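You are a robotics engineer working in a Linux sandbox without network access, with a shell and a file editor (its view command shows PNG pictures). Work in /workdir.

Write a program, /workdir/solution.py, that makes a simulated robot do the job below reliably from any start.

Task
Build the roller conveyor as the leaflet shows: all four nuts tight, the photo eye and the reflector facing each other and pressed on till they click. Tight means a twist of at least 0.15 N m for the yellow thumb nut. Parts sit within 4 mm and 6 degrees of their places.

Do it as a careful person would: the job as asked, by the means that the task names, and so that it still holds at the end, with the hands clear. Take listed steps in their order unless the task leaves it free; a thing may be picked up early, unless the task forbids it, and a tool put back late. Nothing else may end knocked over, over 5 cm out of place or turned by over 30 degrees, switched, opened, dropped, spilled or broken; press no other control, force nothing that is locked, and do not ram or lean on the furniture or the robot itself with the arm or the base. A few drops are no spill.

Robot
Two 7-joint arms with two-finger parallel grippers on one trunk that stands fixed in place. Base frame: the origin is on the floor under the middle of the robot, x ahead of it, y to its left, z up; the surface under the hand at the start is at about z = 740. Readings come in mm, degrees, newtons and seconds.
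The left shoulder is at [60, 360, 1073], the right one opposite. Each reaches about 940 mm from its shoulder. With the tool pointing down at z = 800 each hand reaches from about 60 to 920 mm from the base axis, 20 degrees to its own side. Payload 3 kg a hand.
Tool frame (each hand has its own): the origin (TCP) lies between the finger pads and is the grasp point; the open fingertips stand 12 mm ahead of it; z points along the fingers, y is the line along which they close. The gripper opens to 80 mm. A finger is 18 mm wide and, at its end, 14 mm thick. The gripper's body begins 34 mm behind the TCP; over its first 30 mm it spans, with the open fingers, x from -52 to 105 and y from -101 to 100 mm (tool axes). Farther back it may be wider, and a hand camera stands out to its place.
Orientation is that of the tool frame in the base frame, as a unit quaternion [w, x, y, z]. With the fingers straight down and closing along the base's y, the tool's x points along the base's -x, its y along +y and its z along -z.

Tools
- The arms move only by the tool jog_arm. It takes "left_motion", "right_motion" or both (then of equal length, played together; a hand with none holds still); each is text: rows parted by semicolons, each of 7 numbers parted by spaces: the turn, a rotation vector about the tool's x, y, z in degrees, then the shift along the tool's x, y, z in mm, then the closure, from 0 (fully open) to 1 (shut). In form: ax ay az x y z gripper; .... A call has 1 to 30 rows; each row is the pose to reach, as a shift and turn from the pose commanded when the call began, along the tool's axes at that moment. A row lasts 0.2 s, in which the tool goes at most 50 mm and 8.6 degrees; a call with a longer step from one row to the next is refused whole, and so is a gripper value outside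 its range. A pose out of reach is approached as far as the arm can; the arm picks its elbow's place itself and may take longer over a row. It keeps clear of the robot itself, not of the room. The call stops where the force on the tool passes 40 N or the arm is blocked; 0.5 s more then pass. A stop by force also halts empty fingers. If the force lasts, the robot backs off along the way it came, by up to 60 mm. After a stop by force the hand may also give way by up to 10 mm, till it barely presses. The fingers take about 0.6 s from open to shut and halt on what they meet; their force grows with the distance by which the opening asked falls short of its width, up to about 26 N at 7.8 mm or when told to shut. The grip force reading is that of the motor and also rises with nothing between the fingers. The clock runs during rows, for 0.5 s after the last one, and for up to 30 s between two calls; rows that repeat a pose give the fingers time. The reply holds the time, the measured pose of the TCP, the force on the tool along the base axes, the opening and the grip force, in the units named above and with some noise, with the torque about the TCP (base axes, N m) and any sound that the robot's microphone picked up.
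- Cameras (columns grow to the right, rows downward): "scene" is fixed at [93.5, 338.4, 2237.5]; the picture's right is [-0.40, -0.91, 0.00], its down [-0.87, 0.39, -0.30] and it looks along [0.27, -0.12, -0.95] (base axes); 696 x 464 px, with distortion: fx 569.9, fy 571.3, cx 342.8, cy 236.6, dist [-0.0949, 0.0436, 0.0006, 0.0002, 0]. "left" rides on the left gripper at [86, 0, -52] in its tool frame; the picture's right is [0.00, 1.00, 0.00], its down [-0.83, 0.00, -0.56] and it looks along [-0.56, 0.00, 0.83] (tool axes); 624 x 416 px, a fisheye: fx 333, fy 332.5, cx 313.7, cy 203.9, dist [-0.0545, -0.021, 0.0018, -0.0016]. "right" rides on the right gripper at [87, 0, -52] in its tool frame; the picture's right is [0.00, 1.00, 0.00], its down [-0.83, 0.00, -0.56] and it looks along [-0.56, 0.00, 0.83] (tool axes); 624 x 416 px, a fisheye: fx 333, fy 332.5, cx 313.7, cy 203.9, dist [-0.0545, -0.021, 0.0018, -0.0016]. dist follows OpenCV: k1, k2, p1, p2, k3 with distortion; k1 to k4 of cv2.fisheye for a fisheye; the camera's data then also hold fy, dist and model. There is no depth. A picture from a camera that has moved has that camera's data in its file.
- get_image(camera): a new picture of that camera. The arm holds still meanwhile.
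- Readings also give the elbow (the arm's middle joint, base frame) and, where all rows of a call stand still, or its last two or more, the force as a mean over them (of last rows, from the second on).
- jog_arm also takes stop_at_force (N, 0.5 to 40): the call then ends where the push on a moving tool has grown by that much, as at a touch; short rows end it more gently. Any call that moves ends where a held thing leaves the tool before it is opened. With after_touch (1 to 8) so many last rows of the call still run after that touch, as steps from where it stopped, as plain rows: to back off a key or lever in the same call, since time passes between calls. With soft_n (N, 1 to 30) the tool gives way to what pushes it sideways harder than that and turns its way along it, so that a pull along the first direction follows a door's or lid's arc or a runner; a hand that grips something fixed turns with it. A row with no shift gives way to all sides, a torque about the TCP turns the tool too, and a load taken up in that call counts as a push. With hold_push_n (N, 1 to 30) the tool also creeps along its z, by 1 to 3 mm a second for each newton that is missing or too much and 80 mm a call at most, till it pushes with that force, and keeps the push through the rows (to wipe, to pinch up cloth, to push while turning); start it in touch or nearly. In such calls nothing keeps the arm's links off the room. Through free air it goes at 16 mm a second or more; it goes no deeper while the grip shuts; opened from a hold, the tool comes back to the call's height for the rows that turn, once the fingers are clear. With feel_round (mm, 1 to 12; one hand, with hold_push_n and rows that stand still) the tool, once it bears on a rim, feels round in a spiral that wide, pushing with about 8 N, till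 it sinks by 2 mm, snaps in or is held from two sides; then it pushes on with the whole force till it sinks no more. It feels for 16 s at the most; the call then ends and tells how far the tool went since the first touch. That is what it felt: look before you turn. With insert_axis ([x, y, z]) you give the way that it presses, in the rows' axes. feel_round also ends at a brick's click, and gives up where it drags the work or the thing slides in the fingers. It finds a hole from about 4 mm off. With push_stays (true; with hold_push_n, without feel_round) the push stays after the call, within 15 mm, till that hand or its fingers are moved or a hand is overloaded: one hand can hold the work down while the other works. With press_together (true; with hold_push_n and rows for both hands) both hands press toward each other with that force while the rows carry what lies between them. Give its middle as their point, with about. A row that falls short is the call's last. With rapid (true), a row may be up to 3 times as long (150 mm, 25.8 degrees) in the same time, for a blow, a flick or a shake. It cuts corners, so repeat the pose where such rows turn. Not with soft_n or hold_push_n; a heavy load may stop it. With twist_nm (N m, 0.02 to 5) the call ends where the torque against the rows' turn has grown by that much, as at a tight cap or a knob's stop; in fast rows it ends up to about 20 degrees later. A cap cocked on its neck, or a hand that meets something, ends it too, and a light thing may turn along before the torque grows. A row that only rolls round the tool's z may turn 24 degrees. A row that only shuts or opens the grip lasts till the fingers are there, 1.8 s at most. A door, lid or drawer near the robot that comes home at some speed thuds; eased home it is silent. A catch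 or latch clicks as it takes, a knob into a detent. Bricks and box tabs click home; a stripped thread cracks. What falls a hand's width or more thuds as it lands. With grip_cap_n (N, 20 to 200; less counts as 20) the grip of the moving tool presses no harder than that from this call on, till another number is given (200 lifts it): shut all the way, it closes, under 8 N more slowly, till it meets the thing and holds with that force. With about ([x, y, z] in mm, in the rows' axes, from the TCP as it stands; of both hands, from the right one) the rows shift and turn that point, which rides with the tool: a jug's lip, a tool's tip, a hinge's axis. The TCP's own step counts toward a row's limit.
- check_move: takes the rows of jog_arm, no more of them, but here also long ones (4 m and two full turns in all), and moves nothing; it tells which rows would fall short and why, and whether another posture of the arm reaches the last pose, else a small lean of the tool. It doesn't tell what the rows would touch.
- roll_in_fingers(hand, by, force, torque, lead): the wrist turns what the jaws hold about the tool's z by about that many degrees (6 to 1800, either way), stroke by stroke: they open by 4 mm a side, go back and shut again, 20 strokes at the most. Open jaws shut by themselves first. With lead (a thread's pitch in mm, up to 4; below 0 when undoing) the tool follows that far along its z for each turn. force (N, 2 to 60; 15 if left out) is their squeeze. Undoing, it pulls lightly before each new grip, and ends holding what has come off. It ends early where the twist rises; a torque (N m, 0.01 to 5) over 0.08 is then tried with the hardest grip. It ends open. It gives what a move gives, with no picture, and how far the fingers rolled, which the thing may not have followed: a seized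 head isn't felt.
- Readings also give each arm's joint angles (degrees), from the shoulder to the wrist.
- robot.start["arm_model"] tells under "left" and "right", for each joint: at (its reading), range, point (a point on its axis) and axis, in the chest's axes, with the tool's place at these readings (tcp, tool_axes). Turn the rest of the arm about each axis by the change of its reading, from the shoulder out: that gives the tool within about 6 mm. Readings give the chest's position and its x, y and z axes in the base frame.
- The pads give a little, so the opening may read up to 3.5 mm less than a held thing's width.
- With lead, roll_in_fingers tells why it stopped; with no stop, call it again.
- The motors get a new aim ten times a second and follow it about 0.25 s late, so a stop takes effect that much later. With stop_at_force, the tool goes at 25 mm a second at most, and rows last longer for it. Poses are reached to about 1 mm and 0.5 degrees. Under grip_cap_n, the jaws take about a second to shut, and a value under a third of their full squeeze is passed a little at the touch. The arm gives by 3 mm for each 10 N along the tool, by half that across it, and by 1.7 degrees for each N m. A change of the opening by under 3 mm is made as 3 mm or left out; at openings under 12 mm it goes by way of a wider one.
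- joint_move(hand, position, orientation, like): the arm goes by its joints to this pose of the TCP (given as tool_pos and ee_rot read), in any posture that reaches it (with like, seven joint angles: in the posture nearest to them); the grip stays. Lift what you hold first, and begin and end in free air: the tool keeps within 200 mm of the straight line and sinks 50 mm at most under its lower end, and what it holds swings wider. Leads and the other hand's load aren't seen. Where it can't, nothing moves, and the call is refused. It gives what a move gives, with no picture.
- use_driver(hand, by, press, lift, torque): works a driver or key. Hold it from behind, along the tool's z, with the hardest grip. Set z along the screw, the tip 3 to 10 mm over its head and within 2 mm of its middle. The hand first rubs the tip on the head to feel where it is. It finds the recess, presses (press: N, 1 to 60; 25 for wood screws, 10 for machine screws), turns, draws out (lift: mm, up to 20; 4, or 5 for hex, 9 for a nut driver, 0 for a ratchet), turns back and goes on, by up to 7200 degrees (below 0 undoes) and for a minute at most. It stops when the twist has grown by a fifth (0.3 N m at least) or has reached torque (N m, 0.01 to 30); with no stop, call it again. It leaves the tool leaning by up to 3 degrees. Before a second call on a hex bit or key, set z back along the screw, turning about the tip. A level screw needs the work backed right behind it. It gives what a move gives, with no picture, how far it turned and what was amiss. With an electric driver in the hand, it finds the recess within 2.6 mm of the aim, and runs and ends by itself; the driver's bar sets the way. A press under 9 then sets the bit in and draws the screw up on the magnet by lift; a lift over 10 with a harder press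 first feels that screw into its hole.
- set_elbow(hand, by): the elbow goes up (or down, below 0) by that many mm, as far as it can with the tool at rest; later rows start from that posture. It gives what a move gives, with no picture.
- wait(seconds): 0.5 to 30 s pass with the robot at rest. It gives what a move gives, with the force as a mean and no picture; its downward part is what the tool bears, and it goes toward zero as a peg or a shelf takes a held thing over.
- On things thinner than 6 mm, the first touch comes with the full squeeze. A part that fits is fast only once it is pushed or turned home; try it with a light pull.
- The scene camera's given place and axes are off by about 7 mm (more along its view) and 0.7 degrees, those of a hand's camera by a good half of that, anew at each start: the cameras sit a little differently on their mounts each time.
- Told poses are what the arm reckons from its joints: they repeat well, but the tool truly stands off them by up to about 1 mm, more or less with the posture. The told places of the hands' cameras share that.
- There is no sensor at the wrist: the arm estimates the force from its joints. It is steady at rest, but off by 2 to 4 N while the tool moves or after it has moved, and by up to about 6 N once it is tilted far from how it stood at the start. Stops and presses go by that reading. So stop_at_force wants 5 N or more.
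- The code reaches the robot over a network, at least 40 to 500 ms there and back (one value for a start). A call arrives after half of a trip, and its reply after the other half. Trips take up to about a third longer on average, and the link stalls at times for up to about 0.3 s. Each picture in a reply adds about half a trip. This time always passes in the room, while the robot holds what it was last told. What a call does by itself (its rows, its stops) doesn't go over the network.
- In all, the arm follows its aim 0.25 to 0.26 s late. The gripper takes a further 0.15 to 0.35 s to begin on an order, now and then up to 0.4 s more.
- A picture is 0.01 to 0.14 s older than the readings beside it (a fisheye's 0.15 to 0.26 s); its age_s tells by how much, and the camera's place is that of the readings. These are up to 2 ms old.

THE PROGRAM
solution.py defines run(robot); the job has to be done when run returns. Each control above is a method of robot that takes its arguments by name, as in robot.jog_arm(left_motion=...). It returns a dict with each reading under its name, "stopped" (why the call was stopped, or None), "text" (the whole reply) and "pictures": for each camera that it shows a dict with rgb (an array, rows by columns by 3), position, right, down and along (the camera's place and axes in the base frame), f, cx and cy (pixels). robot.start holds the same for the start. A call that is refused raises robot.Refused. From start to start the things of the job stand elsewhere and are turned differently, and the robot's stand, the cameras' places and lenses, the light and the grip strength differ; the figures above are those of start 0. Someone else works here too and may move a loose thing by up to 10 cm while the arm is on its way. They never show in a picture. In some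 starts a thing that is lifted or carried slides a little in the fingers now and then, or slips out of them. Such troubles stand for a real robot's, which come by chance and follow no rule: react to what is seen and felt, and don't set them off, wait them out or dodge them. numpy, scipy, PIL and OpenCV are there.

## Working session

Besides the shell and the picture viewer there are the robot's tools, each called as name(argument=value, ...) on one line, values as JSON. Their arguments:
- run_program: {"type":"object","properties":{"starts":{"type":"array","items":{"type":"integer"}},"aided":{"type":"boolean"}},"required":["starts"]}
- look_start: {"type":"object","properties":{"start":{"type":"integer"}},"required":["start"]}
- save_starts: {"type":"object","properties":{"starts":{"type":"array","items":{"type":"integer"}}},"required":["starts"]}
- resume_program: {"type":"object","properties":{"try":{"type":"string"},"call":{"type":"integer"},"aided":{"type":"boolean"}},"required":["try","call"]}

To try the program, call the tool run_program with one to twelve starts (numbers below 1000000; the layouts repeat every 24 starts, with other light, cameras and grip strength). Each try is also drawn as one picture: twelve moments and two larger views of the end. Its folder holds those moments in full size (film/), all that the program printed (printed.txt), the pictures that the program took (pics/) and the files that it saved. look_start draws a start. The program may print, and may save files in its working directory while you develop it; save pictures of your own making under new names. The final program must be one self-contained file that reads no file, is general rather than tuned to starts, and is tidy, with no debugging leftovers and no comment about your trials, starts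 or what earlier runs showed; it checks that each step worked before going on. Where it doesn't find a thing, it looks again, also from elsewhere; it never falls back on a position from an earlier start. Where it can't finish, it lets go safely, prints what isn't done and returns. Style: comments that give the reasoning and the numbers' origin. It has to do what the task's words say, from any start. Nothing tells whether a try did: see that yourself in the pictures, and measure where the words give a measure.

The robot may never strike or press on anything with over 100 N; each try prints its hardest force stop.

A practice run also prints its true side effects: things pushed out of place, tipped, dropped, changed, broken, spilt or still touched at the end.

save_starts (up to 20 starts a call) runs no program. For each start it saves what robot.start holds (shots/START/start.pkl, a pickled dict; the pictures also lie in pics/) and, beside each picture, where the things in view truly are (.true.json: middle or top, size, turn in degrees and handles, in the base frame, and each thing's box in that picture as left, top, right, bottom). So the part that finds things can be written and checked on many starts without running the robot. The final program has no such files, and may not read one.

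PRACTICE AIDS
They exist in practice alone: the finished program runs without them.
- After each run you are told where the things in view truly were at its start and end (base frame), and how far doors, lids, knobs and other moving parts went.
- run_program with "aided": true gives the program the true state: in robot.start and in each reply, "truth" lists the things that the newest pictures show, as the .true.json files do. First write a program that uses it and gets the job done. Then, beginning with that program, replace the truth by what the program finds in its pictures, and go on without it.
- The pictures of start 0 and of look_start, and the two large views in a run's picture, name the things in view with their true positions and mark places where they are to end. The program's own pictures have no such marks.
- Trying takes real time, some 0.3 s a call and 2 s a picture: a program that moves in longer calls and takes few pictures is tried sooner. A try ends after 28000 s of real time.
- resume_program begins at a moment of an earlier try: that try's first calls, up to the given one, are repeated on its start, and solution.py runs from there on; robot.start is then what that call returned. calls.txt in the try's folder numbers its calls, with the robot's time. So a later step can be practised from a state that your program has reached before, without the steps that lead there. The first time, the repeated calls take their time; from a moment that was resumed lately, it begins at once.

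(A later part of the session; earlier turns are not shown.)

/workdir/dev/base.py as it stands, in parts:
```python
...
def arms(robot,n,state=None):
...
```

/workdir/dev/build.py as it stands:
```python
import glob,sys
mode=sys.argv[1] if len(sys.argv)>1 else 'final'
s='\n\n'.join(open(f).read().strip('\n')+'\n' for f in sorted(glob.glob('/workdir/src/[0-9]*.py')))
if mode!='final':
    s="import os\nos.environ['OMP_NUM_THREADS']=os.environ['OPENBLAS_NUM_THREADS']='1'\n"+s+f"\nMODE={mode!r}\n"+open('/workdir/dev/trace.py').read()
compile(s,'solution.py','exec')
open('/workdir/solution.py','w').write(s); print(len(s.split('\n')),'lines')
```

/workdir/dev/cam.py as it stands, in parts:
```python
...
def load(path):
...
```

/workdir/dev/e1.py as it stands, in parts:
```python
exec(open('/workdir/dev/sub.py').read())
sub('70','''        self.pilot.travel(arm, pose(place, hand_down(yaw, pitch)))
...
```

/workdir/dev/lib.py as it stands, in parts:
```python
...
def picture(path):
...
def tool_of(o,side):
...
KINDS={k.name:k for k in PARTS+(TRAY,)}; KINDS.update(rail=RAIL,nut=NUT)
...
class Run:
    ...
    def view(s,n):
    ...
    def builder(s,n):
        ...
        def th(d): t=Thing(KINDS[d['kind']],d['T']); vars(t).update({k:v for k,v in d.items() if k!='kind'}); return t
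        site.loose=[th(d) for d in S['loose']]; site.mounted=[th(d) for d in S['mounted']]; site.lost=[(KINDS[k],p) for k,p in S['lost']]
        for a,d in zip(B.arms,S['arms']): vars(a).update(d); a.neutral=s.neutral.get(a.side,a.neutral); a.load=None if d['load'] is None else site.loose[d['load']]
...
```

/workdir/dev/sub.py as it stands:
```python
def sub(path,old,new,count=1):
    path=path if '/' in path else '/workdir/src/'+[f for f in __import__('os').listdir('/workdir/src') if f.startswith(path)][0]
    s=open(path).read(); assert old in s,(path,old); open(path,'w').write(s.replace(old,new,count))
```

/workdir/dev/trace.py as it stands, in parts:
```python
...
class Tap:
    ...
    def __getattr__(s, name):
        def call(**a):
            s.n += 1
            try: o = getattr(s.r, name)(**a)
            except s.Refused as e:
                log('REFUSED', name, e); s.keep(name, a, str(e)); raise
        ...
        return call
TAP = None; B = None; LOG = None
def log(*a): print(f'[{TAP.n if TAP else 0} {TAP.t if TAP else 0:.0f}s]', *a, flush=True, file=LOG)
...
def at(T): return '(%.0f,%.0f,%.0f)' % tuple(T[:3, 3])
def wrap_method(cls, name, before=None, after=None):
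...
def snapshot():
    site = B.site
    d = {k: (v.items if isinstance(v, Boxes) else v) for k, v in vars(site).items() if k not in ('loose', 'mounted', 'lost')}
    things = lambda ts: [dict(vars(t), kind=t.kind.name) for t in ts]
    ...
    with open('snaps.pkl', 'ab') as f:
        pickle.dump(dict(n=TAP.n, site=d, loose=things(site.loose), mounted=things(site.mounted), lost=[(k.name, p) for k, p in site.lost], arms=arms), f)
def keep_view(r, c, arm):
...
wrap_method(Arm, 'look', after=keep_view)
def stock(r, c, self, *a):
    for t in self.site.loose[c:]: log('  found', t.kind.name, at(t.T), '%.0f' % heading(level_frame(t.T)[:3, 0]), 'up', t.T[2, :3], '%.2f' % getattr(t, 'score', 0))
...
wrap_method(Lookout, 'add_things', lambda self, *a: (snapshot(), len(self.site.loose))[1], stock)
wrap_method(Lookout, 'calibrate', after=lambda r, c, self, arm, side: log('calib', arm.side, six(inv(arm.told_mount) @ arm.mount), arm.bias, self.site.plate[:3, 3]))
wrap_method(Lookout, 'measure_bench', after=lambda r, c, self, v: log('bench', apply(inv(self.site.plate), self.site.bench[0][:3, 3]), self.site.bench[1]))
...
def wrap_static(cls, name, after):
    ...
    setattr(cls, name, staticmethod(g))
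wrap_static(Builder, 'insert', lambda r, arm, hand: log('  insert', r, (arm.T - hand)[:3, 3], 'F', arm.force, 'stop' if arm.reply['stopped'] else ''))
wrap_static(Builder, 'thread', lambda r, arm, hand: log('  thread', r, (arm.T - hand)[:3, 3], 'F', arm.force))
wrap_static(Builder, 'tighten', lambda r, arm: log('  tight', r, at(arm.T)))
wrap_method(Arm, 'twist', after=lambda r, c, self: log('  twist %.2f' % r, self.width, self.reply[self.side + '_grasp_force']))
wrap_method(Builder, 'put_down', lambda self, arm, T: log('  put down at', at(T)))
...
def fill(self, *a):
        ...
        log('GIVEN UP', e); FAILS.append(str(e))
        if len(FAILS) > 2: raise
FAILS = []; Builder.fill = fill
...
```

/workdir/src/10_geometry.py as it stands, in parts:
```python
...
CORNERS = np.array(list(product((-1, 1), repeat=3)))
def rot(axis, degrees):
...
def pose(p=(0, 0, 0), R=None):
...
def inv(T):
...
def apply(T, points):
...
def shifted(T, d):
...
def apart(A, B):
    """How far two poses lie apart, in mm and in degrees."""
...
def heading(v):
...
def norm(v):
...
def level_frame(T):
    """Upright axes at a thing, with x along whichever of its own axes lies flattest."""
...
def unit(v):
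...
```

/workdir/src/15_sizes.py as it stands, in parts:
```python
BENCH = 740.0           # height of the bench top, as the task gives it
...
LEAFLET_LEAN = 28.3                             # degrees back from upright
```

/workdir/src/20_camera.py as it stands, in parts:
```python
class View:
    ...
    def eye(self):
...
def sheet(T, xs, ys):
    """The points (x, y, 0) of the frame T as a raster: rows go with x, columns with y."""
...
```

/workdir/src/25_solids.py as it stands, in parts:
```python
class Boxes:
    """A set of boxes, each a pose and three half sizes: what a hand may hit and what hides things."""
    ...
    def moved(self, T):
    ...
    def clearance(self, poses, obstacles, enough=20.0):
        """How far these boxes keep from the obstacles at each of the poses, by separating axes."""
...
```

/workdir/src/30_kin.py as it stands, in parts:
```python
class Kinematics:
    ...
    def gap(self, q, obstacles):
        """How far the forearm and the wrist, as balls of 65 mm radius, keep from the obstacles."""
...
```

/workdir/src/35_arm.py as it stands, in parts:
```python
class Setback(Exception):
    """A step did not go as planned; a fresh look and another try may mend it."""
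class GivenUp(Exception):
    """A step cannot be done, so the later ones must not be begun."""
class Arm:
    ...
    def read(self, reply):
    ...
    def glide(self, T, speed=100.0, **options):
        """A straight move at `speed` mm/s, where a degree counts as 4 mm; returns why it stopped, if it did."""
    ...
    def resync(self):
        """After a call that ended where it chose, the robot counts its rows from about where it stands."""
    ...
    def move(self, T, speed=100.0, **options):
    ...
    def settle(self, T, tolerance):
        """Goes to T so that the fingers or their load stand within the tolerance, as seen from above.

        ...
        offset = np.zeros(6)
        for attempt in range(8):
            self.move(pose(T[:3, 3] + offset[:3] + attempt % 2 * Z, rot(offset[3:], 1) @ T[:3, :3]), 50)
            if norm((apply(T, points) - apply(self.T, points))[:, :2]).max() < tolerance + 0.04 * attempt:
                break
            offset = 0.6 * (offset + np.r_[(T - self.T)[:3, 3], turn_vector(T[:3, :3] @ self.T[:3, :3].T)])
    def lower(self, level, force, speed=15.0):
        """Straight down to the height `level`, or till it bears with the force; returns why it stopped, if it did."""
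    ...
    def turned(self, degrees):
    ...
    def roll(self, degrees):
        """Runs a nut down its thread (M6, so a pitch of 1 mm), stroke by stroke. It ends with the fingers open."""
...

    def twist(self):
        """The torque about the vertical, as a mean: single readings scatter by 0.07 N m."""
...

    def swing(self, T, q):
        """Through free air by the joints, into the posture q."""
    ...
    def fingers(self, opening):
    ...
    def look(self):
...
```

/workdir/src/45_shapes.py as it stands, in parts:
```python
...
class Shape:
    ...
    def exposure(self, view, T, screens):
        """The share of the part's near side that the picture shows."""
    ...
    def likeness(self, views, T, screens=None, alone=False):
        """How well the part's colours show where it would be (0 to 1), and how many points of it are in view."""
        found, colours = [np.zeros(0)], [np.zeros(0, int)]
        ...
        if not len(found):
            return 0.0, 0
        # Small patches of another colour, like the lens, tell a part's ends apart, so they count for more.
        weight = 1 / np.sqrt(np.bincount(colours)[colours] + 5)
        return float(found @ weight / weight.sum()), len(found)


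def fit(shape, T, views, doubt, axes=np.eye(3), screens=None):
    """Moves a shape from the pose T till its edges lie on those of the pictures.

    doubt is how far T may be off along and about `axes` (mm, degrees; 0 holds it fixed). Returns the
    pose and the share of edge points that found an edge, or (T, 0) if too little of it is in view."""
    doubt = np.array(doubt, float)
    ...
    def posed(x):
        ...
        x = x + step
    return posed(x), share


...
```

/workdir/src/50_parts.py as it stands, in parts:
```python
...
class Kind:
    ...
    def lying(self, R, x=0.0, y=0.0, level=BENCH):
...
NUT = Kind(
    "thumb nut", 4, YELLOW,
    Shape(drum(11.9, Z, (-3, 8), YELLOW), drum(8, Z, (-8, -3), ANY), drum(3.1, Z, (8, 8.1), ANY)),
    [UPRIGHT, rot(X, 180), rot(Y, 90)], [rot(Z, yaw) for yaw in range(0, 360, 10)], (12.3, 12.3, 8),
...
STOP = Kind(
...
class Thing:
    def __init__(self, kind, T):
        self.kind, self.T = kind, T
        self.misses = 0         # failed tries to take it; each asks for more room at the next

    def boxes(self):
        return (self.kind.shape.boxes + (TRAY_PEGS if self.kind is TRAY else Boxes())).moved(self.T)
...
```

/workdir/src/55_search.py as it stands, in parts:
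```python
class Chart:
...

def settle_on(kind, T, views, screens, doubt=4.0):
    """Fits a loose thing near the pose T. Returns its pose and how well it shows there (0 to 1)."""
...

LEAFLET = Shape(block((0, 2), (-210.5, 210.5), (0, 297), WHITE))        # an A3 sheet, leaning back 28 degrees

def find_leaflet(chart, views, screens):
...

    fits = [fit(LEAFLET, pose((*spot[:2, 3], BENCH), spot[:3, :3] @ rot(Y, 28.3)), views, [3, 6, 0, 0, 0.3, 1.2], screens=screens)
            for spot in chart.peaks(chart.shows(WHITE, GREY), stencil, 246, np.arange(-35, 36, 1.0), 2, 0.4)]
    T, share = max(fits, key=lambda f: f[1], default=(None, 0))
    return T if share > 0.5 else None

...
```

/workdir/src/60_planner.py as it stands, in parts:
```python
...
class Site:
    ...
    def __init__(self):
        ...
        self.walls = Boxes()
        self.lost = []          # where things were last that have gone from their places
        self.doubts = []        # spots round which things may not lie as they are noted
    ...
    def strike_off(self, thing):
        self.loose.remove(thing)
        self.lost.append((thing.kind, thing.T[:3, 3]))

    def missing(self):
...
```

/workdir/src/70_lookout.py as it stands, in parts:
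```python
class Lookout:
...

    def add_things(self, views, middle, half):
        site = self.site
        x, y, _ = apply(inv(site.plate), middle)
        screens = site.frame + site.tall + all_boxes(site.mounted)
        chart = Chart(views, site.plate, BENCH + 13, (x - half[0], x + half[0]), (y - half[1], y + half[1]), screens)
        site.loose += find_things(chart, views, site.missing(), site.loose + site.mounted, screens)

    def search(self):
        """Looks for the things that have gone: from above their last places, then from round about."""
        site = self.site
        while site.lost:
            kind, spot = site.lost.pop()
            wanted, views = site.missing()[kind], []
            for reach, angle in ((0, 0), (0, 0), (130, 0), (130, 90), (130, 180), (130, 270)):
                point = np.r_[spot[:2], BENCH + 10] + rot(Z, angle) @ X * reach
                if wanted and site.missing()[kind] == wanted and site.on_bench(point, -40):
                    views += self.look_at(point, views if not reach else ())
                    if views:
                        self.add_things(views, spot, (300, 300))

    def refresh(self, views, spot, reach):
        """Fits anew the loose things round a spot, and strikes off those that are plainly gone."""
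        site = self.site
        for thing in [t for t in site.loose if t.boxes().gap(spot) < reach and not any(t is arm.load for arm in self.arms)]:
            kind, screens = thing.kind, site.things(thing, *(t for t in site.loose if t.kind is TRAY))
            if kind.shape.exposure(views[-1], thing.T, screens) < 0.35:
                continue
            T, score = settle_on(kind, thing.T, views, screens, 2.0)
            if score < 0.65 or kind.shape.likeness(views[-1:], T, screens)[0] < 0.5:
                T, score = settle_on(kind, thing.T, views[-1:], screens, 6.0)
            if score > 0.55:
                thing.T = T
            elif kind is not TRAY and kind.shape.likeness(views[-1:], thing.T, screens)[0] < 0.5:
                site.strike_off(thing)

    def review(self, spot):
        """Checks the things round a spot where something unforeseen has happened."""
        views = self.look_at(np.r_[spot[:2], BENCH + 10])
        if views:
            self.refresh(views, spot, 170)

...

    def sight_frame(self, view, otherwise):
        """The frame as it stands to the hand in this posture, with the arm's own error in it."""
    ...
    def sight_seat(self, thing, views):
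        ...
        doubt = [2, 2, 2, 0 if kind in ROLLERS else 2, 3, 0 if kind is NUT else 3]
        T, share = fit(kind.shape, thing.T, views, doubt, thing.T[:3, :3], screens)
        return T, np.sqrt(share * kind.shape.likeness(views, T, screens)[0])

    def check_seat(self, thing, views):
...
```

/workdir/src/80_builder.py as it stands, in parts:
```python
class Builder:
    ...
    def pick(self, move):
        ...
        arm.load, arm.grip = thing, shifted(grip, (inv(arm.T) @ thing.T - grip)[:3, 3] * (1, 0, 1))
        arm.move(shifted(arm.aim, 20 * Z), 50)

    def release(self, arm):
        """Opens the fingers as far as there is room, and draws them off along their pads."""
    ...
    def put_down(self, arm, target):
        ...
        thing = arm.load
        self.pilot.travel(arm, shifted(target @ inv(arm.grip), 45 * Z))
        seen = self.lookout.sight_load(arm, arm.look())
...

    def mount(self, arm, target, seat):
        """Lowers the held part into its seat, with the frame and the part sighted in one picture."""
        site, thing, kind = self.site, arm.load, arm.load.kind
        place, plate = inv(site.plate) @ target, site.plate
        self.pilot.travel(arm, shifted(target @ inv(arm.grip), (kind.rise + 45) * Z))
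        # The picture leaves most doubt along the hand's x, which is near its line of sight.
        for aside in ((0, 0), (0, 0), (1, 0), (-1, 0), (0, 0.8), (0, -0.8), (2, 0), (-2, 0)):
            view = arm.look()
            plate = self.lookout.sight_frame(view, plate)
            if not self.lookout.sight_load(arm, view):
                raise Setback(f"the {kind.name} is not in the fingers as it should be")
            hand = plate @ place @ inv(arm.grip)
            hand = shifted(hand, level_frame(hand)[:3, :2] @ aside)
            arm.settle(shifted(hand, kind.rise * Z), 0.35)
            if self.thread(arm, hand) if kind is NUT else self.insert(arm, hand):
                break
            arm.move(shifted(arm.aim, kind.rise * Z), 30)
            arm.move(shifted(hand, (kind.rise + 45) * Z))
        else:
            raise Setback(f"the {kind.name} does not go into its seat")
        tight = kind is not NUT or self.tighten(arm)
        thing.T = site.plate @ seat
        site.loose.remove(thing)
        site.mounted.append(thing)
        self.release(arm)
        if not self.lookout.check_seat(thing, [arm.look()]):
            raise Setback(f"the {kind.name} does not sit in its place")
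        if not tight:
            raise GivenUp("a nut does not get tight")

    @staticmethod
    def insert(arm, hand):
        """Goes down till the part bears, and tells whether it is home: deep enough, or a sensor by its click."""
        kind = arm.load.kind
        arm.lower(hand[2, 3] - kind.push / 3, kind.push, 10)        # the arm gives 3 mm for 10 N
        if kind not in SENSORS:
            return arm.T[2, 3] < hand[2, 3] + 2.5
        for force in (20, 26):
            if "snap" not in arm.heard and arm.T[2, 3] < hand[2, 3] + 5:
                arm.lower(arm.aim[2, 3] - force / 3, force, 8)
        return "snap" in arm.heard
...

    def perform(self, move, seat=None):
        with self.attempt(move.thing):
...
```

```bash
cd /workdir; cat > dev/q.py <<'EOF'
exec(open('/workdir/dev/lib.py').read())
R=Run(42); B=R.builder(2482); arm=B.arms[1]
print(B.site.bench[0][:3,3],B.site.bench[1])
for n in range(2476,2488):
    nm,a,o=R.replies[n]
    if isinstance(o,dict) and 'right_tool_pos' in o:
        q=np.array(o['right_joint angles']); T=tool_of(o,'right')
        print(n,nm,T[:3,3],'z',T[:3,2],'el',o['right_elbow'],q,'gap %.0f'%arm.kin.gap(q[None],B.site.around(arm))[0],o['stopped'])
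EOF
python dev/q.py; cat src/30_kin.py
```

```text
[785.27 -40.47 740.  ] [349. 598.   0.]
2476 joint_move [ 621.6 -343.6  931.3] z [-0.23 -0.39 -0.89] el [249.8, -331.9, 1337.0] [  8.6  21.3  -0.8 109.9 -22.4  67.7 -40.2] gap 230 None
2477 jog_arm [ 621.7 -342.8  931.2] z [-0.23 -0.39 -0.89] el [249.8, -331.9, 1337.0] [  8.7  21.3  -0.8 109.9 -22.4  67.8 -40.1] gap 231 None
2478 wait [ 621.7 -342.8  931.2] z [-0.23 -0.39 -0.89] el [249.8, -331.9, 1337.0] [  8.7  21.3  -0.8 109.9 -22.4  67.7 -40.1] gap 231 None
2480 joint_move [ 462.9 -382.9  931.3] z [-0.23 -0.39 -0.89] el [126.8, -355.0, 1393.0] [  6.8  -2.8  -1.9 143.6 -26.1  58.2 -37.6] gap 208 None
2481 wait [ 463.2 -382.9  931.2] z [-0.23 -0.39 -0.89] el [126.8, -355.0, 1393.0] [  6.8  -2.8  -2.  143.5 -26.1  58.3 -37.7] gap 208 None
2483 jog_arm [ 463.3 -383.5 1101.6] z [-0.23 -0.39 -0.89] el [47.1, -362.9, 1399.2] [  7.6 -17.   -0.8 131.8 -21.6  82.6 -47.2] gap 200 None
2484 joint_move [ 240.1 -266.4 1101.8] z [ 0.  0. -1.] el [-183.1, -487.0, 1251.0] [  27.6  -71.7   -0.1  165.3   -0.1   86.2 -152.6] gap 78 None
2485 jog_arm [ 240.6 -273.7 1047.9] z [-0. -0. -1.] el [-164.0, -529.9, 1239.0] [  34.8  -74.    -8.2  173.4   -8.1   80.7 -144.9] gap 34 stopped in row 3 (right hand): the arm was blocked (forearm on something outside); the commanded pose is now the measured one
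2486 jog_arm [ 306.7 -196.8 1048.5] z [-0. -0. -1.] el [-66.0, -479.9, 1350.1] [  40.5  -46.6   -6.7  162.4   -5.6   64.5 -140.4] gap 84 None
2487 joint_move [ 333.7 -179.3 1002.1] z [-0.19 -0.14 -0.97] el [12.0, -402.1, 1392.9] [ 37.1 -25.8  -3.4 153.4  -2.   66.  -68.8] gap 161 None
class Kinematics:
    """The arm's chain as robot.start describes it, for choosing postures and foreseeing reach."""

    def __init__(self, model, chest):
        self.at = np.array(model["at"], float)
        self.low, self.high = np.array(model["range"], float).T
        self.axis = np.array(model["axis"], float) @ chest[:3, :3].T
        self.axis /= norm(self.axis)[:, None]
        self.point = apply(chest, model["point"])
        u, _, vt = np.linalg.svd(np.array(model["tool_axes"], float).T)
        self.tool = chest @ pose(model["tcp"], u @ vt)
        self.shoulder = self.point[0]
        self.sense = np.sign(self.axis[0, 2])       # the left arm counts its turns mirrored
        self.cross = np.array([np.cross(np.eye(3), a) for a in self.axis])

    def forward(self, q):
        """For postures (n, 7): the tool's place and axes, and each joint's point and axis."""
        angle = np.radians(q - self.at)
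        R, t = np.tile(np.eye(3), (len(q), 1, 1)), np.zeros((len(q), 3))
        points, axes = [], []
        for j, K in enumerate(self.cross):
            points.append(R @ self.point[j] + t)
            axes.append(R @ self.axis[j])
            a = angle[:, j, None, None]
            R = R @ (np.eye(3) + np.sin(a) * K + (1 - np.cos(a)) * (K @ K))
            t = points[-1] - R @ self.point[j]
        return R @ self.tool[:3, 3] + t, R @ self.tool[:3, :3], np.stack(points, 1), np.stack(axes, 1)

    def poses(self, q):
        return np.array([pose(p, R) for p, R in zip(*self.forward(q)[:2])])

    def solve(self, T, seed=None):
        """Postures for the poses T (n, 4, 4) with the elbow upright, and whether each is reached."""
        p, R = T[:, :3, 3], T[:, :3, :3]
        if seed is None:
            out = p - self.shoulder
            azimuth = np.degrees(np.arctan2(out[:, 1], out[:, 0]))
            yaw = np.degrees(np.arctan2(-R[:, 0, 1], R[:, 1, 1]))
            middle = (self.low[6] + self.high[6]) / 2
            q = np.tile([0.0, 20, 0, 120, 0, 45, 0], (len(T), 1))
            q[:, 0] = self.sense * azimuth
            q[:, 6] = middle + wrap(self.sense * (azimuth - yaw) - middle)
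        else:
            q = np.tile(np.asarray(seed, float), (len(T), 1))
        low, high = self.low + 4, self.high - 4
        high[3] -= 4                                # a folded forearm would meet the upper arm
        low[3] += 22                                # a straight elbow leaves no reach to correct with
        for step in range(40):
            tp, tR, points, axes = self.forward(q)
            error = np.hstack([(p - tp) / 300, Rotation.from_matrix(R @ tR.transpose(0, 2, 1)).as_rotvec()])
            J = np.concatenate([np.cross(axes, tp[:, None] - points) / 300, axes], 2).transpose(0, 2, 1)
            # The spare freedom keeps joint 3 near zero, which holds the elbow over the arm, off the walls.
            weight = np.array([0, 0, 0.06, 0, 0.015, 0, 0]) * (1 if step < 30 else 0.05)
            H = J.transpose(0, 2, 1) @ J + np.diag(weight ** 2 + 1e-3)
            g = np.einsum("nij,ni->nj", J, error) - weight ** 2 * np.radians(q)
            pinned = ((q <= low) & (g < 0)) | ((q >= high) & (g > 0))
            H += pinned[:, :, None] * np.eye(7) * 1e3
            dq = np.degrees(np.linalg.solve(H, g[..., None])[..., 0])
            q = np.clip(q + dq * np.minimum(1, 20 / np.maximum(np.abs(dq).max(1, keepdims=True), 1e-9)), low, high)
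        return q, norm(error) < 0.004

    def strain(self, q):
        """A cost for postures near a limit or with a twisted wrist, where the robot swings the elbow far out."""
        slack = np.minimum(q - self.low - 22 * (np.arange(7) == 3), self.high - q)
        wrist = q[:, 6] - (self.low[6] + self.high[6]) / 2
        return ((np.maximum(30 - slack, 0) / 20) ** 2).sum(1) + (q[:, 2] / 25) ** 2 + (q[:, 4] / 60) ** 2 + (wrist / 300) ** 2

    def gap(self, q, obstacles):
        """How far the forearm and the wrist, as balls of 65 mm radius, keep from the obstacles."""
        p, R, points, _ = self.forward(q)
        forearm = points[:, 3, None] + np.linspace(0, 1, 6)[:, None] * (points[:, 4] - points[:, 3])[:, None]
        return obstacles.gap(np.concatenate([forearm, (p - 215 * R[..., 2])[:, None]], 1)).min(1) - 65
```

```bash
cd /workdir; cat > dev/q.py <<'EOF'
exec(open('/workdir/dev/sub.py').read())
# ---- fit returns one score
sub('45','''def fit(shape, T, views, doubt, axes=np.eye(3), screens=None):
    """Moves a shape from the pose T till its edges lie on those of the pictures.

    doubt is how far T may be off along and about `axes` (mm, degrees; 0 holds it fixed). Returns the
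    pose and the share of edge points that found an edge, or (T, 0) if too little of it is in view."""''',
'''def fit(shape, T, views, doubt, axes=np.eye(3), screens=None, trust=0.0):
    """Moves a shape from the pose T till its edges lie on those of the pictures.

    doubt is how far T may be off along and about `axes` (mm, degrees; 0 holds it fixed). Returns the
    pose and how well it shows there (0 to 1), by the share of edge points that found an edge and by
    the colours. Shade and glare change colours, so the more trust that it is there, the less they count."""''')
sub('45',"    return posed(x), share\n","    return posed(x), np.sqrt(share * (trust + (1 - trust) * shape.likeness(views, posed(x), screens)))\n")
sub('45','''would be (0 to 1), and how many points of it are in view."""''','''would be (0 to 1); `alone`: and not all round it too."""''')
sub('45',"            return 0.0, 0\n","            return 0.0\n")
sub('45',"return float(found @ weight / weight.sum()), len(found)","return float(found @ weight / weight.sum())")
s=open('/workdir/src/55_search.py').read()
a=s.index('def settle_on'); b=s.index('LEAFLET = Shape')
s=s[:a]+'''def settle_on(kind, T, views, screens, doubt=4.0, trust=0.0):
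    """Fits a loose thing near the pose T. Returns its pose and how well it shows there (0 to 1)."""
    axes = level_frame(T)[:3, :3]
    spin = 0 if kind is NUT and abs(T[2, 2]) > 0.9 else min(25 * doubt / np.abs(kind.corners).max(), 12)
    flat = laid_flat(kind, T)
    # Height and tilt show only in two views or more. A roller often has an end on a tray.
    if flat is None or kind in ROLLERS and len(views) > 1:
        free = 3 if len(views) > 1 else 0.5
        T, score = fit(kind.shape, T, views, [doubt, doubt, free, 0 if kind in ROLLERS else free, free, spin], axes, screens, trust)
        flat = laid_flat(kind, T)
        if flat is None:
            return T, score
    return fit(kind.shape, flat, views, [doubt, doubt, 0.3, 0, 0, spin], axes, screens, trust)


def recognise(kind, spot, views, screens):
    """The best pose of this kind of thing at a spot that the chart suggests, and its score."""
    views = best_views(views, spot[:3, 3], screens)
    if not views:
        return spot, 0.0
    yaws = range(0, 360, 20) if kind in SENSORS else (0, 180) if kind is STOP else (0,)
    levels = (BENCH, BENCH + 8) if kind in ROLLERS else (BENCH,)
    guesses = [kind.lying(spot[:3, :3] @ rot(Z, yaw) @ rest, *spot[:2, 3], level)
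               for rest in kind.rests for yaw in yaws for level in levels]
    if len(guesses) > 8:
        guesses = sorted(guesses, key=lambda T: -kind.shape.likeness(views[:2], T, screens, alone=True))[:8]
    fits = [settle_on(kind, T, views, screens) for T in guesses]
    return max(fits, key=lambda f: f[1] + 0.02 * (abs(f[0][2] @ np.r_[kind.rests[0][2], 0]) > 0.9))


def likely_spots(chart, kind, taken, count):
    """Where the chart shows a patch of this kind's size and colour, apart from the boxes that are taken."""
    length, width = np.abs(kind.rests[0] @ np.ptp(kind.corners, axis=0))[:2]
    length = 88 if kind is STOP or kind in ROLLERS else length      # without pins and tabs
    yaws = (0,) if kind is NUT else np.arange(0, 180, min(500 / length, 15))
    image, points = chart.shows(kind.colour), sheet(chart.frame, chart.xs, chart.ys)
    for B, half in taken.items:
        covered = (np.abs((points - B[:3, 3]) @ B[:3, :3]) < half + 3 + 20 * np.abs(B[2, :3])).all(-1)
        image[covered] = 0 if kind is TRAY else -0.3                # a tray may go on under the things
    return chart.peaks(image, patch(length, width), 2 * int(np.hypot(length, width) / 4) + 12, yaws, count, 0.3)


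'''+s[b:]
s=s.replace('''    fits = [fit(LEAFLET, pose((*spot[:2, 3], BENCH), spot[:3, :3] @ rot(Y, 28.3)), views, [3, 6, 0, 0, 0.3, 1.2], screens=screens)
''','''    fits = [fit(LEAFLET, pose((*spot[:2, 3], BENCH), spot[:3, :3] @ rot(Y, LEAFLET_LEAN)), views,
                [3, 6, 0, 0, 0.3, 1.2], screens=screens, trust=1)
''').replace('''    T, share = max(fits, key=lambda f: f[1], default=(None, 0))
    return T if share > 0.5 else None''','''    T, score = max(fits, key=lambda f: f[1], default=(None, 0))
    return T if score > 0.7 else None''')
open('/workdir/src/55_search.py','w').write(s)

s=open('/workdir/src/70_lookout.py').read()
a=s.index('    def add_things'); b=s.index('    def sight_frame')
s=s[:a]+'''    def add_things(self, views, middle, half):
        """Searches the pictures for the missing things, on a part of the bench with this middle and these half sizes."""
        site = self.site
        x, y, _ = apply(inv(site.plate), middle)
        screens = site.frame + site.tall + all_boxes(site.mounted)
        chart = Chart(views, site.plate, BENCH + 13, (x - half[0], x + half[0]), (y - half[1], y + half[1]), screens)
        for kind in [kind for kind, count in site.missing().items() if count]:
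            parts = all_boxes(t for t in site.loose if t.kind is not TRAY)
            hidden_by = screens + parts if kind is TRAY else screens
            for spot in likely_spots(chart, kind, parts, 2 * site.missing()[kind] + 4):
                if site.missing()[kind] and site.has_room(kind, shifted(spot, -5 * Z)):
                    self.admit(kind, *recognise(kind, spot, views, hidden_by), views, hidden_by)

    def admit(self, kind, T, score, views, screens):
        """Notes a find if it can lie there. A faint one has to show well in two more pictures."""
        site = self.site
        if score < 0.55 or not site.has_room(kind, T) or kind.shape.boxes.clearance(T[None], site.frame)[0] < -6:
            return
        if score < 0.72:
            spot, closer = T[:3, 3], []
            for _ in range(2):
                closer += self.look_at(spot, best_views(views, spot, screens, 1) + closer, 230)
            T, score = settle_on(kind, T, closer, screens)
        if score > 0.7:
            site.note(Thing(kind, T))

    def search(self):
        """Looks for the things that have gone: from above their last places, then from round about."""
        site = self.site
        for thing in [thing for thing in site.lost if not thing.sought]:
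            thing.sought, views = True, []
            for reach, angle in ((0, 0), (0, 0), (130, 0), (130, 90), (130, 180), (130, 270)):
                point = np.r_[thing.T[:2, 3], BENCH + 10] + rot(Z, angle) @ X * reach
                if thing in site.lost and site.on_bench(point, -40):
                    views += self.look_at(point, views if not reach else ())
                    if len(views) > 1:
                        self.add_things(views, thing.T[:3, 3], (300, 300))

    def refresh(self, views, spot, reach):
        """Fits anew the loose things round a spot, and strikes off those that are gone or have plainly moved."""
        site = self.site
        for thing in [t for t in site.loose if t.boxes().gap(spot) < reach and not any(t is arm.load for arm in self.arms)]:
            kind, screens = thing.kind, site.things(thing, *(t for t in site.loose if t.kind is TRAY))
            if kind.shape.exposure(views[-1], thing.T, screens) < 0.35:
                continue
            shows = kind.shape.likeness(views[-1:], thing.T, screens) > 0.5
            T, score = settle_on(kind, thing.T, views, screens, 2.0, 0.4)
            if score < 0.72 or len(views) > 1 and not shows:
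                T, score = settle_on(kind, thing.T, views[-1:], screens, 6.0, 0.4)
            if score > 0.62 and apart(T, thing.T)[0] < 8:
                thing.T = T
            elif kind is not TRAY and (score > 0.62 or not shows):
                site.strike_off(thing)

    def review(self, spot):
        """Checks the things round a spot where something unforeseen has happened."""
        views = self.look_at(np.r_[spot[:2], BENCH + 10])
        if views:
            self.refresh(views, spot, 170)

    def sight_load(self, arm, view):
        """Fits the held thing, if it shows. The pads centre and square it, but between them it may slide or turn."""
        near, far = (fit(arm.load.kind.shape, view.tool @ arm.grip, [view], [slide, 0.4, slide, 0.2, turn, 0.3],
                         view.tool[:3, :3], trust=0.6) for slide, turn in ((0.8, 0.7), (4, 6)))
        T, score = far if far[1] > near[1] + 0.05 else near
        if score > 0.55:
            arm.grip = inv(view.tool) @ T
        return score > 0.55

'''+s[b:]
s=s.replace('''        T, share = fit(kind.shape, thing.T, views, doubt, thing.T[:3, :3], screens)
        return T, np.sqrt(share * kind.shape.likeness(views, T, screens)[0])
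''','''        return fit(kind.shape, thing.T, views, doubt, thing.T[:3, :3], screens, 0.3)
''')
open('/workdir/src/70_lookout.py','w').write(s)
sub('60',"self.lost = []          # where things were last that have gone from their places","self.lost = []          # things that have gone from their places")
sub('60','''        self.lost.append((thing.kind, thing.T[:3, 3]))
''','''        self.lost.append(thing)
        thing.sought = False

    def note(self, thing):
        """Adds a find. If one of its kind has gone, this is taken to be that one, with its failures."""
        lost = [other for other in self.lost if other.kind is thing.kind]
        if lost:
            former = min(lost, key=lambda other: apart(other.T, thing.T)[0])
            self.lost.remove(former)
            thing.misses = former.misses
        self.loose.append(thing)

    def has_room(self, kind, T):
        """Whether a thing can have its middle there: on the bench, and not within another thing."""
        others = all_boxes(t for t in self.loose + self.mounted if (t.kind is TRAY) == (kind is TRAY))
        return self.on_bench(T[:3, 3], 0) and others.gap(T[:3, 3]) > 4
''')
sub('50',"asks for more room at the next\n","asks for more room at the next\n        self.sought = False     # whether it has been looked for since it was lost\n")
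EOF
python dev/q.py; grep -n "likeness\|fit(" src/*.py | grep -v "^src/45"
```

```text
src/55_search.py:73:        T, score = fit(kind.shape, T, views, [doubt, doubt, free, 0 if kind in ROLLERS else free, free, spin], axes, screens, trust)
src/55_search.py:77:    return fit(kind.shape, flat, views, [doubt, doubt, 0.3, 0, 0, spin], axes, screens, trust)
src/55_search.py:90:        guesses = sorted(guesses, key=lambda T: -kind.shape.likeness(views[:2], T, screens, alone=True))[:8]
src/55_search.py:117:    fits = [fit(LEAFLET, pose((*spot[:2, 3], BENCH), spot[:3, :3] @ rot(Y, LEAFLET_LEAN)), views,
src/70_lookout.py:172:            shows = kind.shape.likeness(views[-1:], thing.T, screens) > 0.5
src/70_lookout.py:189:        near, far = (fit(arm.load.kind.shape, view.tool @ arm.grip, [view], [slide, 0.4, slide, 0.2, turn, 0.3],
src/70_lookout.py:205:        return fit(kind.shape, thing.T, views, doubt, thing.T[:3, :3], screens, 0.3)
```

```bash
cd /workdir; cat > dev/q.py <<'EOF'
exec(open('/workdir/dev/sub.py').read())
s=open('/workdir/src/35_arm.py').read()
a=s.index('    def twist(self)'); b=s.index('    def swing')
s=s[:a]+'''    def wring(self):
        """Grips a nut hard and turns on till the pads slip. Returns the twist that the nut has taken, in N m.

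        Under load the reading scatters by 0.1 N m and fades within seconds. So it is taken after each of
        several short steps, and against that after a like step with open fingers."""
        opening, twists = self.width, []
        self.move(self.turned(-30))
        for step in range(7):
            self.move(self.turned(7), 40)
            twists.append(self.reply[self.side + "_moment"][2])
            if step == 0:
                self.fingers(0)
        self.fingers(opening)
        return np.mean(twists[2:]) - twists[0]

    def is_held_fast(self):
        """A light pull: whether the load keeps the hand from rising."""
        level = self.T[2, 3]
        self.glide(shifted(self.aim, 5 * Z), 8, stop_at_force=10)
        fast = self.T[2, 3] < level + 1.5
        self.move(shifted(self.aim, (level - self.aim[2, 3]) * Z * fast), 20)
        return fast

'''+s[b:]
s=s.replace('''        for attempt in range(8):
            self.move(pose(T[:3, 3] + offset[:3] + attempt % 2 * Z, rot(offset[3:], 1) @ T[:3, :3]), 50)
''','''        for attempt in range(8):
            guard = {"stop_at_force": 12} if self.load and not attempt else {}      # a seat may be taken already
            self.move(pose(T[:3, 3] + offset[:3] + attempt % 2 * Z, rot(offset[3:], 1) @ T[:3, :3]), 50, **guard)
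''')
open('/workdir/src/35_arm.py','w').write(s)

s=open('/workdir/src/80_builder.py').read()
a=s.index('    def mount('); b=s.index('    def perform')
s=s[:a]+'''    def mount(self, arm, target, seat):
        """Gets the held part into its seat and checks it there."""
        site, thing = self.site, arm.load
        hand = target @ inv(arm.grip)
        # A part that was left in or on its seat needs only to be pressed or screwed home.
        if apart(arm.T, shifted(hand, 3 * Z))[0] > 7 or not self.engage(arm, hand):
            self.offer(arm, target)
        tight = thing.kind is not NUT or self.tighten(arm)
        thing.T = site.plate @ seat
        site.loose.remove(thing)
        site.mounted.append(thing)
        self.release(arm)
        if not self.lookout.check_seat(thing, [arm.look()]):
            raise Setback(f"the {thing.kind.name} does not sit in its place")
        if not tight:
            raise GivenUp("a nut does not get tight")

    def offer(self, arm, target):
        """Carries the held part over its seat and lowers it in, with frame and part sighted in one picture."""
        kind, plate = arm.load.kind, self.site.plate
        place = inv(plate) @ target
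        self.carry(arm, shifted(target @ inv(arm.grip), (kind.rise + 45) * Z))
        # The picture leaves most doubt along the hand's x, which is near its line of sight.
        for aside in ((0, 0), (0, 0), (1, 0), (-1, 0), (0, 0.8), (0, -0.8), (2, 0), (-2, 0)):
            view = arm.look()
            plate = self.lookout.sight_frame(view, plate)
            if not self.lookout.sight_load(arm, view):
                raise Setback(f"the {kind.name} is not in the fingers as it should be")
            hand = plate @ place @ inv(arm.grip)
            hand = shifted(hand, level_frame(hand)[:3, :2] @ aside)
            arm.settle(shifted(hand, kind.rise * Z), 0.35)
            if self.engage(arm, hand):
                return
            arm.move(shifted(arm.aim, kind.rise * Z), 30)
            arm.move(shifted(hand, (kind.rise + 45) * Z))
        raise Setback(f"the {kind.name} does not go into its seat")

    @staticmethod
    def engage(arm, hand):
        """Goes down till the part bears. Tells whether it is deep enough, has clicked or has caught its thread."""
        kind = arm.load.kind
        arm.lower(hand[2, 3] - kind.push / 3, kind.push, 10)        # the arm gives 3 mm for 10 N
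        if kind is NUT and arm.T[2, 3] < hand[2, 3] + 12:           # a nut meets its stud 6.5 mm over the rail
            arm.glide(arm.turned(90), 200, hold_push_n=4)
            arm.resync()
            return arm.is_held_fast()
        if kind not in SENSORS:
            return arm.T[2, 3] < hand[2, 3] + 2.5
        for force in (20, 26):
            if "snap" not in arm.heard and arm.T[2, 3] < hand[2, 3] + 5:
                arm.lower(arm.aim[2, 3] - force / 3, force, 8)
        return "snap" in arm.heard

    @staticmethod
    def tighten(arm):
        """Runs the nut down its six turns, 900 degrees to a call, and wrings it till it takes more than the task asks."""
        for call in range(8):
            stopped = arm.roll(1800 if call < 2 else 400)
            if arm.width < 5:
                return False
            # The roll's own stop goes by a noisy reading and may leave less than the 0.15 N m.
            if (stopped or call >= 2) and arm.wring() > 0.18:
                return True
        return False

    def recover(self):
        """After a setback: puts down what a hand still holds, and finds anew the things that were concerned."""
        site = self.site
        for arm in self.arms:
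            if arm.load and arm.width < 5:
                arm.load.T, arm.load = arm.T, None
            if arm.load:
                with self.attempt(arm.load):
                    self.put_down(arm, self.planner.resting_place(arm))
        while site.doubts:
            thing, spot = site.doubts.pop()
            if thing in site.loose:
                site.strike_off(thing)
            self.lookout.review(spot)
        self.lookout.search()

    @contextmanager
    def attempt(self, thing):
        """Notes a setback against the thing and the place where it was."""
        spot = thing.T[:3, 3]
        try:
            yield
        except Setback:
            thing.misses += 1
            self.site.doubts = [(thing, spot)]
            raise

'''+s[b:]
s=s.replace('''        arm.move(shifted(arm.aim, 20 * Z), 50)

''','''
    def carry(self, arm, hand):
        arm.move(shifted(arm.aim, 20 * Z), 50)      # slowly while it is among its neighbours
        self.pilot.travel(arm, hand)

''').replace("self.pilot.travel(arm, shifted(target @ inv(arm.grip), 45 * Z))","self.carry(arm, shifted(target @ inv(arm.grip), 45 * Z))")
open('/workdir/src/80_builder.py','w').write(s)

s=open('/workdir/dev/trace.py').read()
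s=s.replace("lost=[(k.name, p) for k, p in site.lost]","lost=things(site.lost)").replace("if k not in ('loose', 'mounted', 'lost')","if k not in ('loose', 'mounted', 'lost', 'doubts')")
s=s.replace("""wrap_static(Builder, 'insert', lambda r, arm, hand: log('  insert',""","""wrap_static(Builder, 'engage', lambda r, arm, hand: log('  insert',""")
s=re_=s.replace("""wrap_static(Builder, 'thread', lambda r, arm, hand: log('  thread', r, (arm.T - hand)[:3, 3], 'F', arm.force))
""","").replace("wrap_method(Arm, 'twist', after=lambda r, c, self: log('  twist %.2f' % r, self.width, self.reply[self.side + '_grasp_force']))","wrap_method(Arm, 'wring', after=lambda r, c, self: log('  twist %.2f' % r))")
a=s.index('def stock('); b=s.index("wrap_method(Lookout, 'calibrate'")
s=s[:a]+'''def stock(r, c, self, *a): log('  missing', {k.name: n for k, n in self.site.missing().items() if n}, 'cpu %.0f' % time.process_time())
wrap_method(Lookout, 'add_things', lambda self, *a, **k: snapshot(), lambda r, c, self, *a, **k: stock(r, c, self))
def admitted(r, c, self, kind, T, score, *a):
    new = len(self.site.loose) > c[0]
    if new: t = self.site.loose[-1]; t.score = score; log('  found', kind.name, at(t.T), '%.0f' % heading(level_frame(t.T)[:3, 0]), 'up', t.T[2, :3], '%.2f' % score, 'checked' * (TAP.n > c[1]))
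    elif TAP.n > c[1]: log('  rejected', kind.name, at(T), '%.2f' % score)
wrap_method(Lookout, 'admit', lambda self, *a: (len(self.site.loose), TAP.n), admitted)
'''+s[b:]
s=s.replace("""            s.n += 1
""","""            s.n += 1
            if s.n > BUDGET: raise RuntimeError('call budget spent')
""").replace("TAP = None; B = None; LOG = None","TAP = None; B = None; LOG = None; BUDGET = 1450")
s=s.replace("if len(FAILS) > 2: raise","if len(FAILS) > 1: raise")
open('/workdir/dev/trace.py','w').write(s)
sub('/workdir/dev/lib.py',"site.lost=[(KINDS[k],p) for k,p in S['lost']]","site.lost=[th(d) for d in S['lost'] if isinstance(d,dict)]; site.doubts=[]")
EOF
python dev/q.py; python dev/build.py full; cat dev/p1.py dev/top.py
```

```text
2060 lines
exec(open('/workdir/dev/top.py').read().rsplit('#MAIN',1)[0])
class FakeRobot:
    def __init__(s,n): s.start=start(n)
def make(s):
    P,L,th=W[s]; site=Site(); site.plate=P; site.frame=frame_boxes().moved(P)
    site.bench=(P@pose((73.5,2,-11.3)),np.array([348.5,600,0]))
    site.tall=leaflet_boxes(L)+Boxes([box((422,500),(-700,700),(-20,1200)),box((-900,500),(-700,-598),(-20,1200)),box((-275,500),(602,700),(-20,250))]).moved(P)
    th=[Thing(KINDS[{'rail':'guide rail','nut':'thumb nut'}.get(n,n)],T) for n,T in th]
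    site.loose=[t for t in th if t.kind in (TRAY,REFLECTOR)]
    tr=start_truth(s)
    for t in tr:
        k=[k for k in PARTS if k.name in t['name']][0]
        if k is REFLECTOR: continue
        near=[x for x in th if x.kind is k and norm(x.T[:2,3]-t['centre'][:2])<9]
        if k in ROLLERS and t['centre'][2] in (751,759): site.loose.append(Thing(k,pose(t['centre'],rot(Z,heading(near[0].T[:3,0]) if near else t['yaw']+90))))
        elif near: near[0].T[:2,3]=t['centre'][:2]; site.loose.append(near[0])
    for x in th:
        if x.kind is not TRAY and site.missing()[x.kind]>0 and all(norm(x.T[:2,3]-y.T[:2,3])>15 for y in site.loose if y.kind is not TRAY) and site.frame.gap(x.T[:3,3]-8*Z)>2 and all_boxes(y for y in site.loose if y.kind is not TRAY).gap(x.T[:3,3])>8: site.loose.append(x)
    return site,[Arm(FakeRobot(s),side) for side in ('left','right')]
#MAIN
if 1:
  for s in (map(int,sys.argv[1:]) if len(sys.argv)>1 else W):
    site,arms=make(s); pl=Planner(site,arms); out=[]; t0=time.time()
    at=lambda T: '(%.0f,%.0f)'%tuple(apply(inv(site.plate),T[:3,3])[:2])
    def do(m,pre=''):
        tag=pre+m.thing.kind.name.replace(' roller','').split()[-1]
        if isinstance(m,Push):
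            out.append(f'[push {tag}{at(m.thing.T)} {norm(m.stroke):.0f}@{heading(m.stroke):.0f} l{lean(m.start):.0f} c{m.cost:.0f}]'); m.thing.T=shifted(m.thing.T,m.stroke-3*unit(m.stroke))
        else:
            out.append(f'[move {tag}{at(m.thing.T)}>{at(m.target)} c{m.cost:.0f}]'); m.thing.T=m.target
    for kind,seats in leaflet_steps([5,7],1):
        for k in range(4):
            m=pl.precaution(kind,seats)
            if not m: break
            do(m,'PRE ')
        for seat in seats:
            for k in range(5):
                things=[t for t in site.loose if t.kind is kind]
                if not things: out.append('-'); break
                m,final=pl.next_move(things,seat); pre=''
                if not m: m=pl.make_room(things); pre='ROOM '
                if m is None: out.append('FAIL '+kind.name+at(things[0].T)); site.loose.remove(things[0]); break
                if final:
                    out.append(f'{m.arm.side[0]}{m.cost:.0f}'); site.loose.remove(m.thing); site.mounted.append(Thing(kind,site.plate@seat)); break
                do(m,pre)
    print(s,'%.0fs'%(time.time()-t0),' '.join(out),flush=True)
exec(open('/workdir/dev/lib.py').read())
W=pickle.load(open('/workdir/dev/worlds.pkl','rb'))
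COL={'blue roller':(40,80,255),'grey roller':(150,150,150),'rail':(255,255,255),'nut':(255,220,0),'end stop':(255,0,0),'photo eye':(0,0,0),'reflector':(255,130,0),'tray':(190,140,80)}
def topview(P,L,th,k=0.33):
    im=np.full((int(720*k),int(1220*k),3),(70,110,140),np.uint8)
    def put(bx,c):
        for B,h in bx.items:
            p=apply(inv(P),apply(B,h*CORNERS)); uv=np.c_[610-p[:,1],430-p[:,0]]*k
            cv2.fillConvexPoly(im,cv2.convexHull((uv*8).astype(np.int32)),c,cv2.LINE_AA,3)
    f=frame_boxes().moved(P); put(Boxes(f.items[:1]),(110,120,110)); put(Boxes(f.items[1:]),(200,200,200)); put(leaflet_boxes(L),(220,215,200))
    for n,T in sorted(th,key=lambda t:t[0]!='tray'): put(KINDS[n].shape.boxes.moved(T),COL[n])
    return im
#MAIN
if 1:
    save('a.png',tiles([label(np.pad(topview(*W[s]),((2,2),(2,2),(0,0))),f'{s} {W[s][0][0,3]:.0f},{W[s][0][1,3]:.0f}') for s in W],4))
```

```bash
cd /workdir; cat > dev/mkw.py <<'EOF'
exec(open('/workdir/dev/lib.py').read())
# saves the world after the first stock-taking of each run, by layout
import os
W=pickle.load(open('/workdir/dev/w2.pkl','rb')) if os.path.exists('/workdir/dev/w2.pkl') else {}
ALL=['019_start0']+[f'020_start{s}' for s in range(25,37) if s not in (34,35)]+[f'025_start{s}' for s in range(37,48)]
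for r in sys.argv[1:] or ALL:
    R=Run(r); S=R.snaps[0]; B=R.builder(S['n'])
    V=[R.view(n) for n in [n for n in R.meta if n<=S['n'] and R.meta[n]['neutral'] is not None][-15:]]
    B.lookout.look_at=lambda *a,**k:[]
    def admit(kind,T,score,views,screens,site=B.site):
        if score>0.6 and site.has_room(kind,T): site.note(Thing(kind,T))
    B.lookout.admit=admit
    B.site.loose=[]; T,half=B.site.bench; B.lookout.add_things(V,T[:3,3],half)
    W[int(r.split('start')[1])%24]=(r,[(t.kind.name,t.T) for t in B.site.loose]); print(r,{k.name:n for k,n in B.site.missing().items() if n},flush=True)
pickle.dump(W,open('/workdir/dev/w2.pkl','wb'))
EOF
cat > dev/p1.py <<'EOF'
exec(open('/workdir/dev/lib.py').read())
W=pickle.load(open('/workdir/dev/w2.pkl','rb'))
COL={'blue roller':(40,80,255),'grey roller':(150,150,150),'guide rail':(255,255,255),'thumb nut':(255,220,0),'end stop':(255,0,0),'photo eye':(0,0,0),'reflector':(255,130,0),'tray':(190,140,80)}
def topview(site,k=0.5):
    im=np.full((int(720*k),int(1220*k),3),(70,110,140),np.uint8); P=site.plate
    def put(bx,c):
        for B,h in bx.items:
            p=apply(inv(P),apply(B,h*CORNERS)); uv=np.c_[610-p[:,1],430-p[:,0]]*k
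            cv2.fillConvexPoly(im,cv2.convexHull((uv*8).astype(np.int32)),c,cv2.LINE_AA,3)
    f=site.frame; put(Boxes(f.items[:1]),(110,120,110)); put(Boxes(f.items[1:]),(200,200,200)); put(site.tall,(220,215,200))
    for t in sorted(site.loose+site.mounted,key=lambda t:t.kind is not TRAY): put(t.kind.shape.boxes.moved(t.T),COL[t.kind.name])
    return im
def make(s):
    r,th=W[s]; R=Run(r); B=R.builder(R.snaps[0]['n']); B.site.loose=[Thing(KINDS[n],T) for n,T in th]; return B
def simulate(s,stop=None):
    B=make(s); site=B.site; out=[]; t0=time.time(); extra=[0]
    at=lambda T: '(%.0f,%.0f)'%tuple(apply(inv(site.plate),T[:3,3])[:2])
    def perform(m,seat=None):
        tag=m.thing.kind.name.replace(' roller','').split()[-1]
        if seat is not None:
            if m.cost>5: out.append(f'{tag}:{m.arm.side[0]}{m.cost:.0f}')
            site.loose.remove(m.thing); site.mounted.append(Thing(m.thing.kind,site.plate@seat)); return
        extra[0]+=1
        if isinstance(m,Push):
            out.append(f'[push {tag}{at(m.thing.T)} {norm(m.stroke):.0f}@{heading(m.stroke):.0f} c{m.cost:.0f}]'); m.thing.T=shifted(m.thing.T,m.stroke-3*unit(m.stroke))
        else:
            out.append(f'[{tag}{at(m.thing.T)}>{at(m.target)} c{m.cost:.0f}]'); m.thing.T=m.target
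    B.perform=perform; fails=[]
    for kind,seats in leaflet_steps([5,7],1):
        for seat in seats:
            try: B.fill(kind,seat,seats)
            except GivenUp as e:
                t=[t for t in site.loose if t.kind is kind]; out.append('FAIL '+kind.name+''.join(at(x.T) for x in t)); fails.append(kind.name)
                if stop: return B,seat
                site.loose.remove(t[0])
    print(s,'%.0fs'%(time.time()-t0),extra[0],fails,' '.join(out) if fails or VERBOSE else '',flush=True)
    return B,None
VERBOSE=False
#MAIN
if 1:
    args=sys.argv[1:]; VERBOSE='v' in args; args=[a for a in args if a!='v']; L=sorted(W)
    for s in (L[0::2] if args==['a'] else L[1::2] if args==['b'] else map(int,args)): simulate(s)
EOF
export OMP_NUM_THREADS=1; python dev/mkw.py | grep -v "{}"; (python dev/p1.py a > /tmp/a.txt 2>&1 & python dev/p1.py b > /tmp/b.txt 2>&1; wait); cat /tmp/a.txt /tmp/b.txt | sort -n
```

```text
Still running in the background as job /tmp/bash_jobs.1000/d60bb15348f3 (pid 6432).
```

```bash
cat /tmp/bash_jobs.1000/d60bb15348f3/stdout /tmp/bash_jobs.1000/d60bb15348f3/stderr | cut -c1-600
```

```text
0 20s 2 [] 
1 36s 4 [] 
2 18s 3 [] 
3 669s 28 ['reflector'] [push grey(71,194) 27@-6 c3] [push rail(-118,-10) 53@180 c4] [push eye(73,-194) 39@7 c4] [push reflector(-163,-193) 15@31 c2] [push reflector(-153,-187) 15@31 c2] [push reflector(-143,-181) 173@121 c3] [push reflector(-231,-35) 53@31 c1] [push reflector(-188,-9) 15@31 c1] [push reflector(-178,-3) 103@121 c2] [push reflector(-230,82) 68@31 c1] [push reflector(-174,116) 15@121 c5] [push reflector(-180,126) 53@-149 c1] [push reflector(-223,100) 15@-149 c1] [push reflector(-233,94) 83@31 c2] [push reflector(-165,136) 83@-149 c2] [push reflector(-233,94) 83@31 c2] [push refl
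4 20s 5 [] 
5 29s 5 [] 
6 24s 4 [] 
7 28s 2 ['thumb nut'] [push rail(-142,23) 27@-176 c2] FAIL thumb nut(110,130) [reflector(-90,-371)>(-180,75) c6] reflector:r5 eye:r10
8 25s 4 [] 
9 24s 4 [] 
12 418s 27 ['reflector'] [push grey(-123,58) 123@90 c4] [push rail(-140,14) 27@-179 c2] [push reflector(-19,-215) 53@-150 c9] [eye(-137,-202)>(-180,0) c0] [push reflector(-62,-240) 15@120 c2] [push reflector(-68,-230) 39@120 c4] [push reflector(-86,-199) 68@-60 c7] [push reflector(-53,-255) 15@30 c1] [push reflector(-43,-249) 15@-60 c6] [push reflector(-37,-259) 27@120 c2] [push reflector(-49,-239) 203@-60 c4] [push reflector(51,-412) 15@30 c1] [push reflector(62,-406) 123@120 c2] [push reflector(1,-302) 53@30 c2] [push reflector(45,-277) 15@-60 c1] [push reflector(51,-287) 53@120 c2] [push re
13 20s 3 [] 
14 17s 1 [] 
15 23s 4 ['blue roller'] [grey(218,-310)>(-90,330) c3] FAIL blue roller(130,-140) [push rail(-115,14) 68@176 c4] [nut(138,139)>(-180,0) c3] reflector:r5 [eye(62,-476)>(-180,60) c7] eye:r5
16 37s 4 ['thumb nut'] [push nut(124,63) 27@90 c4] [nut(124,87)>(-90,255) c2] [push rail(-104,18) 103@-90 c9] [push rail(-103,-82) 68@-90 c6] FAIL thumb nut(119,-89)
17 21s 3 [] 
18 11s 1 [] 
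19 27s 6 ['thumb nut'] [grey(-60,-451)>(-210,135) c0] [blue(-41,-502)>(165,-315) c5] [push grey(36,207) 53@2 c3] [push rail(-134,24) 39@-180 c2] [nut(-156,360)>(-180,0) c0] FAIL thumb nut(114,6) [reflector(-163,-420)>(-180,-0) c5]
20 13s 1 [] 
21 21s 5 [] 
22 29s 5 [] 
23 20s 4 [] 
```

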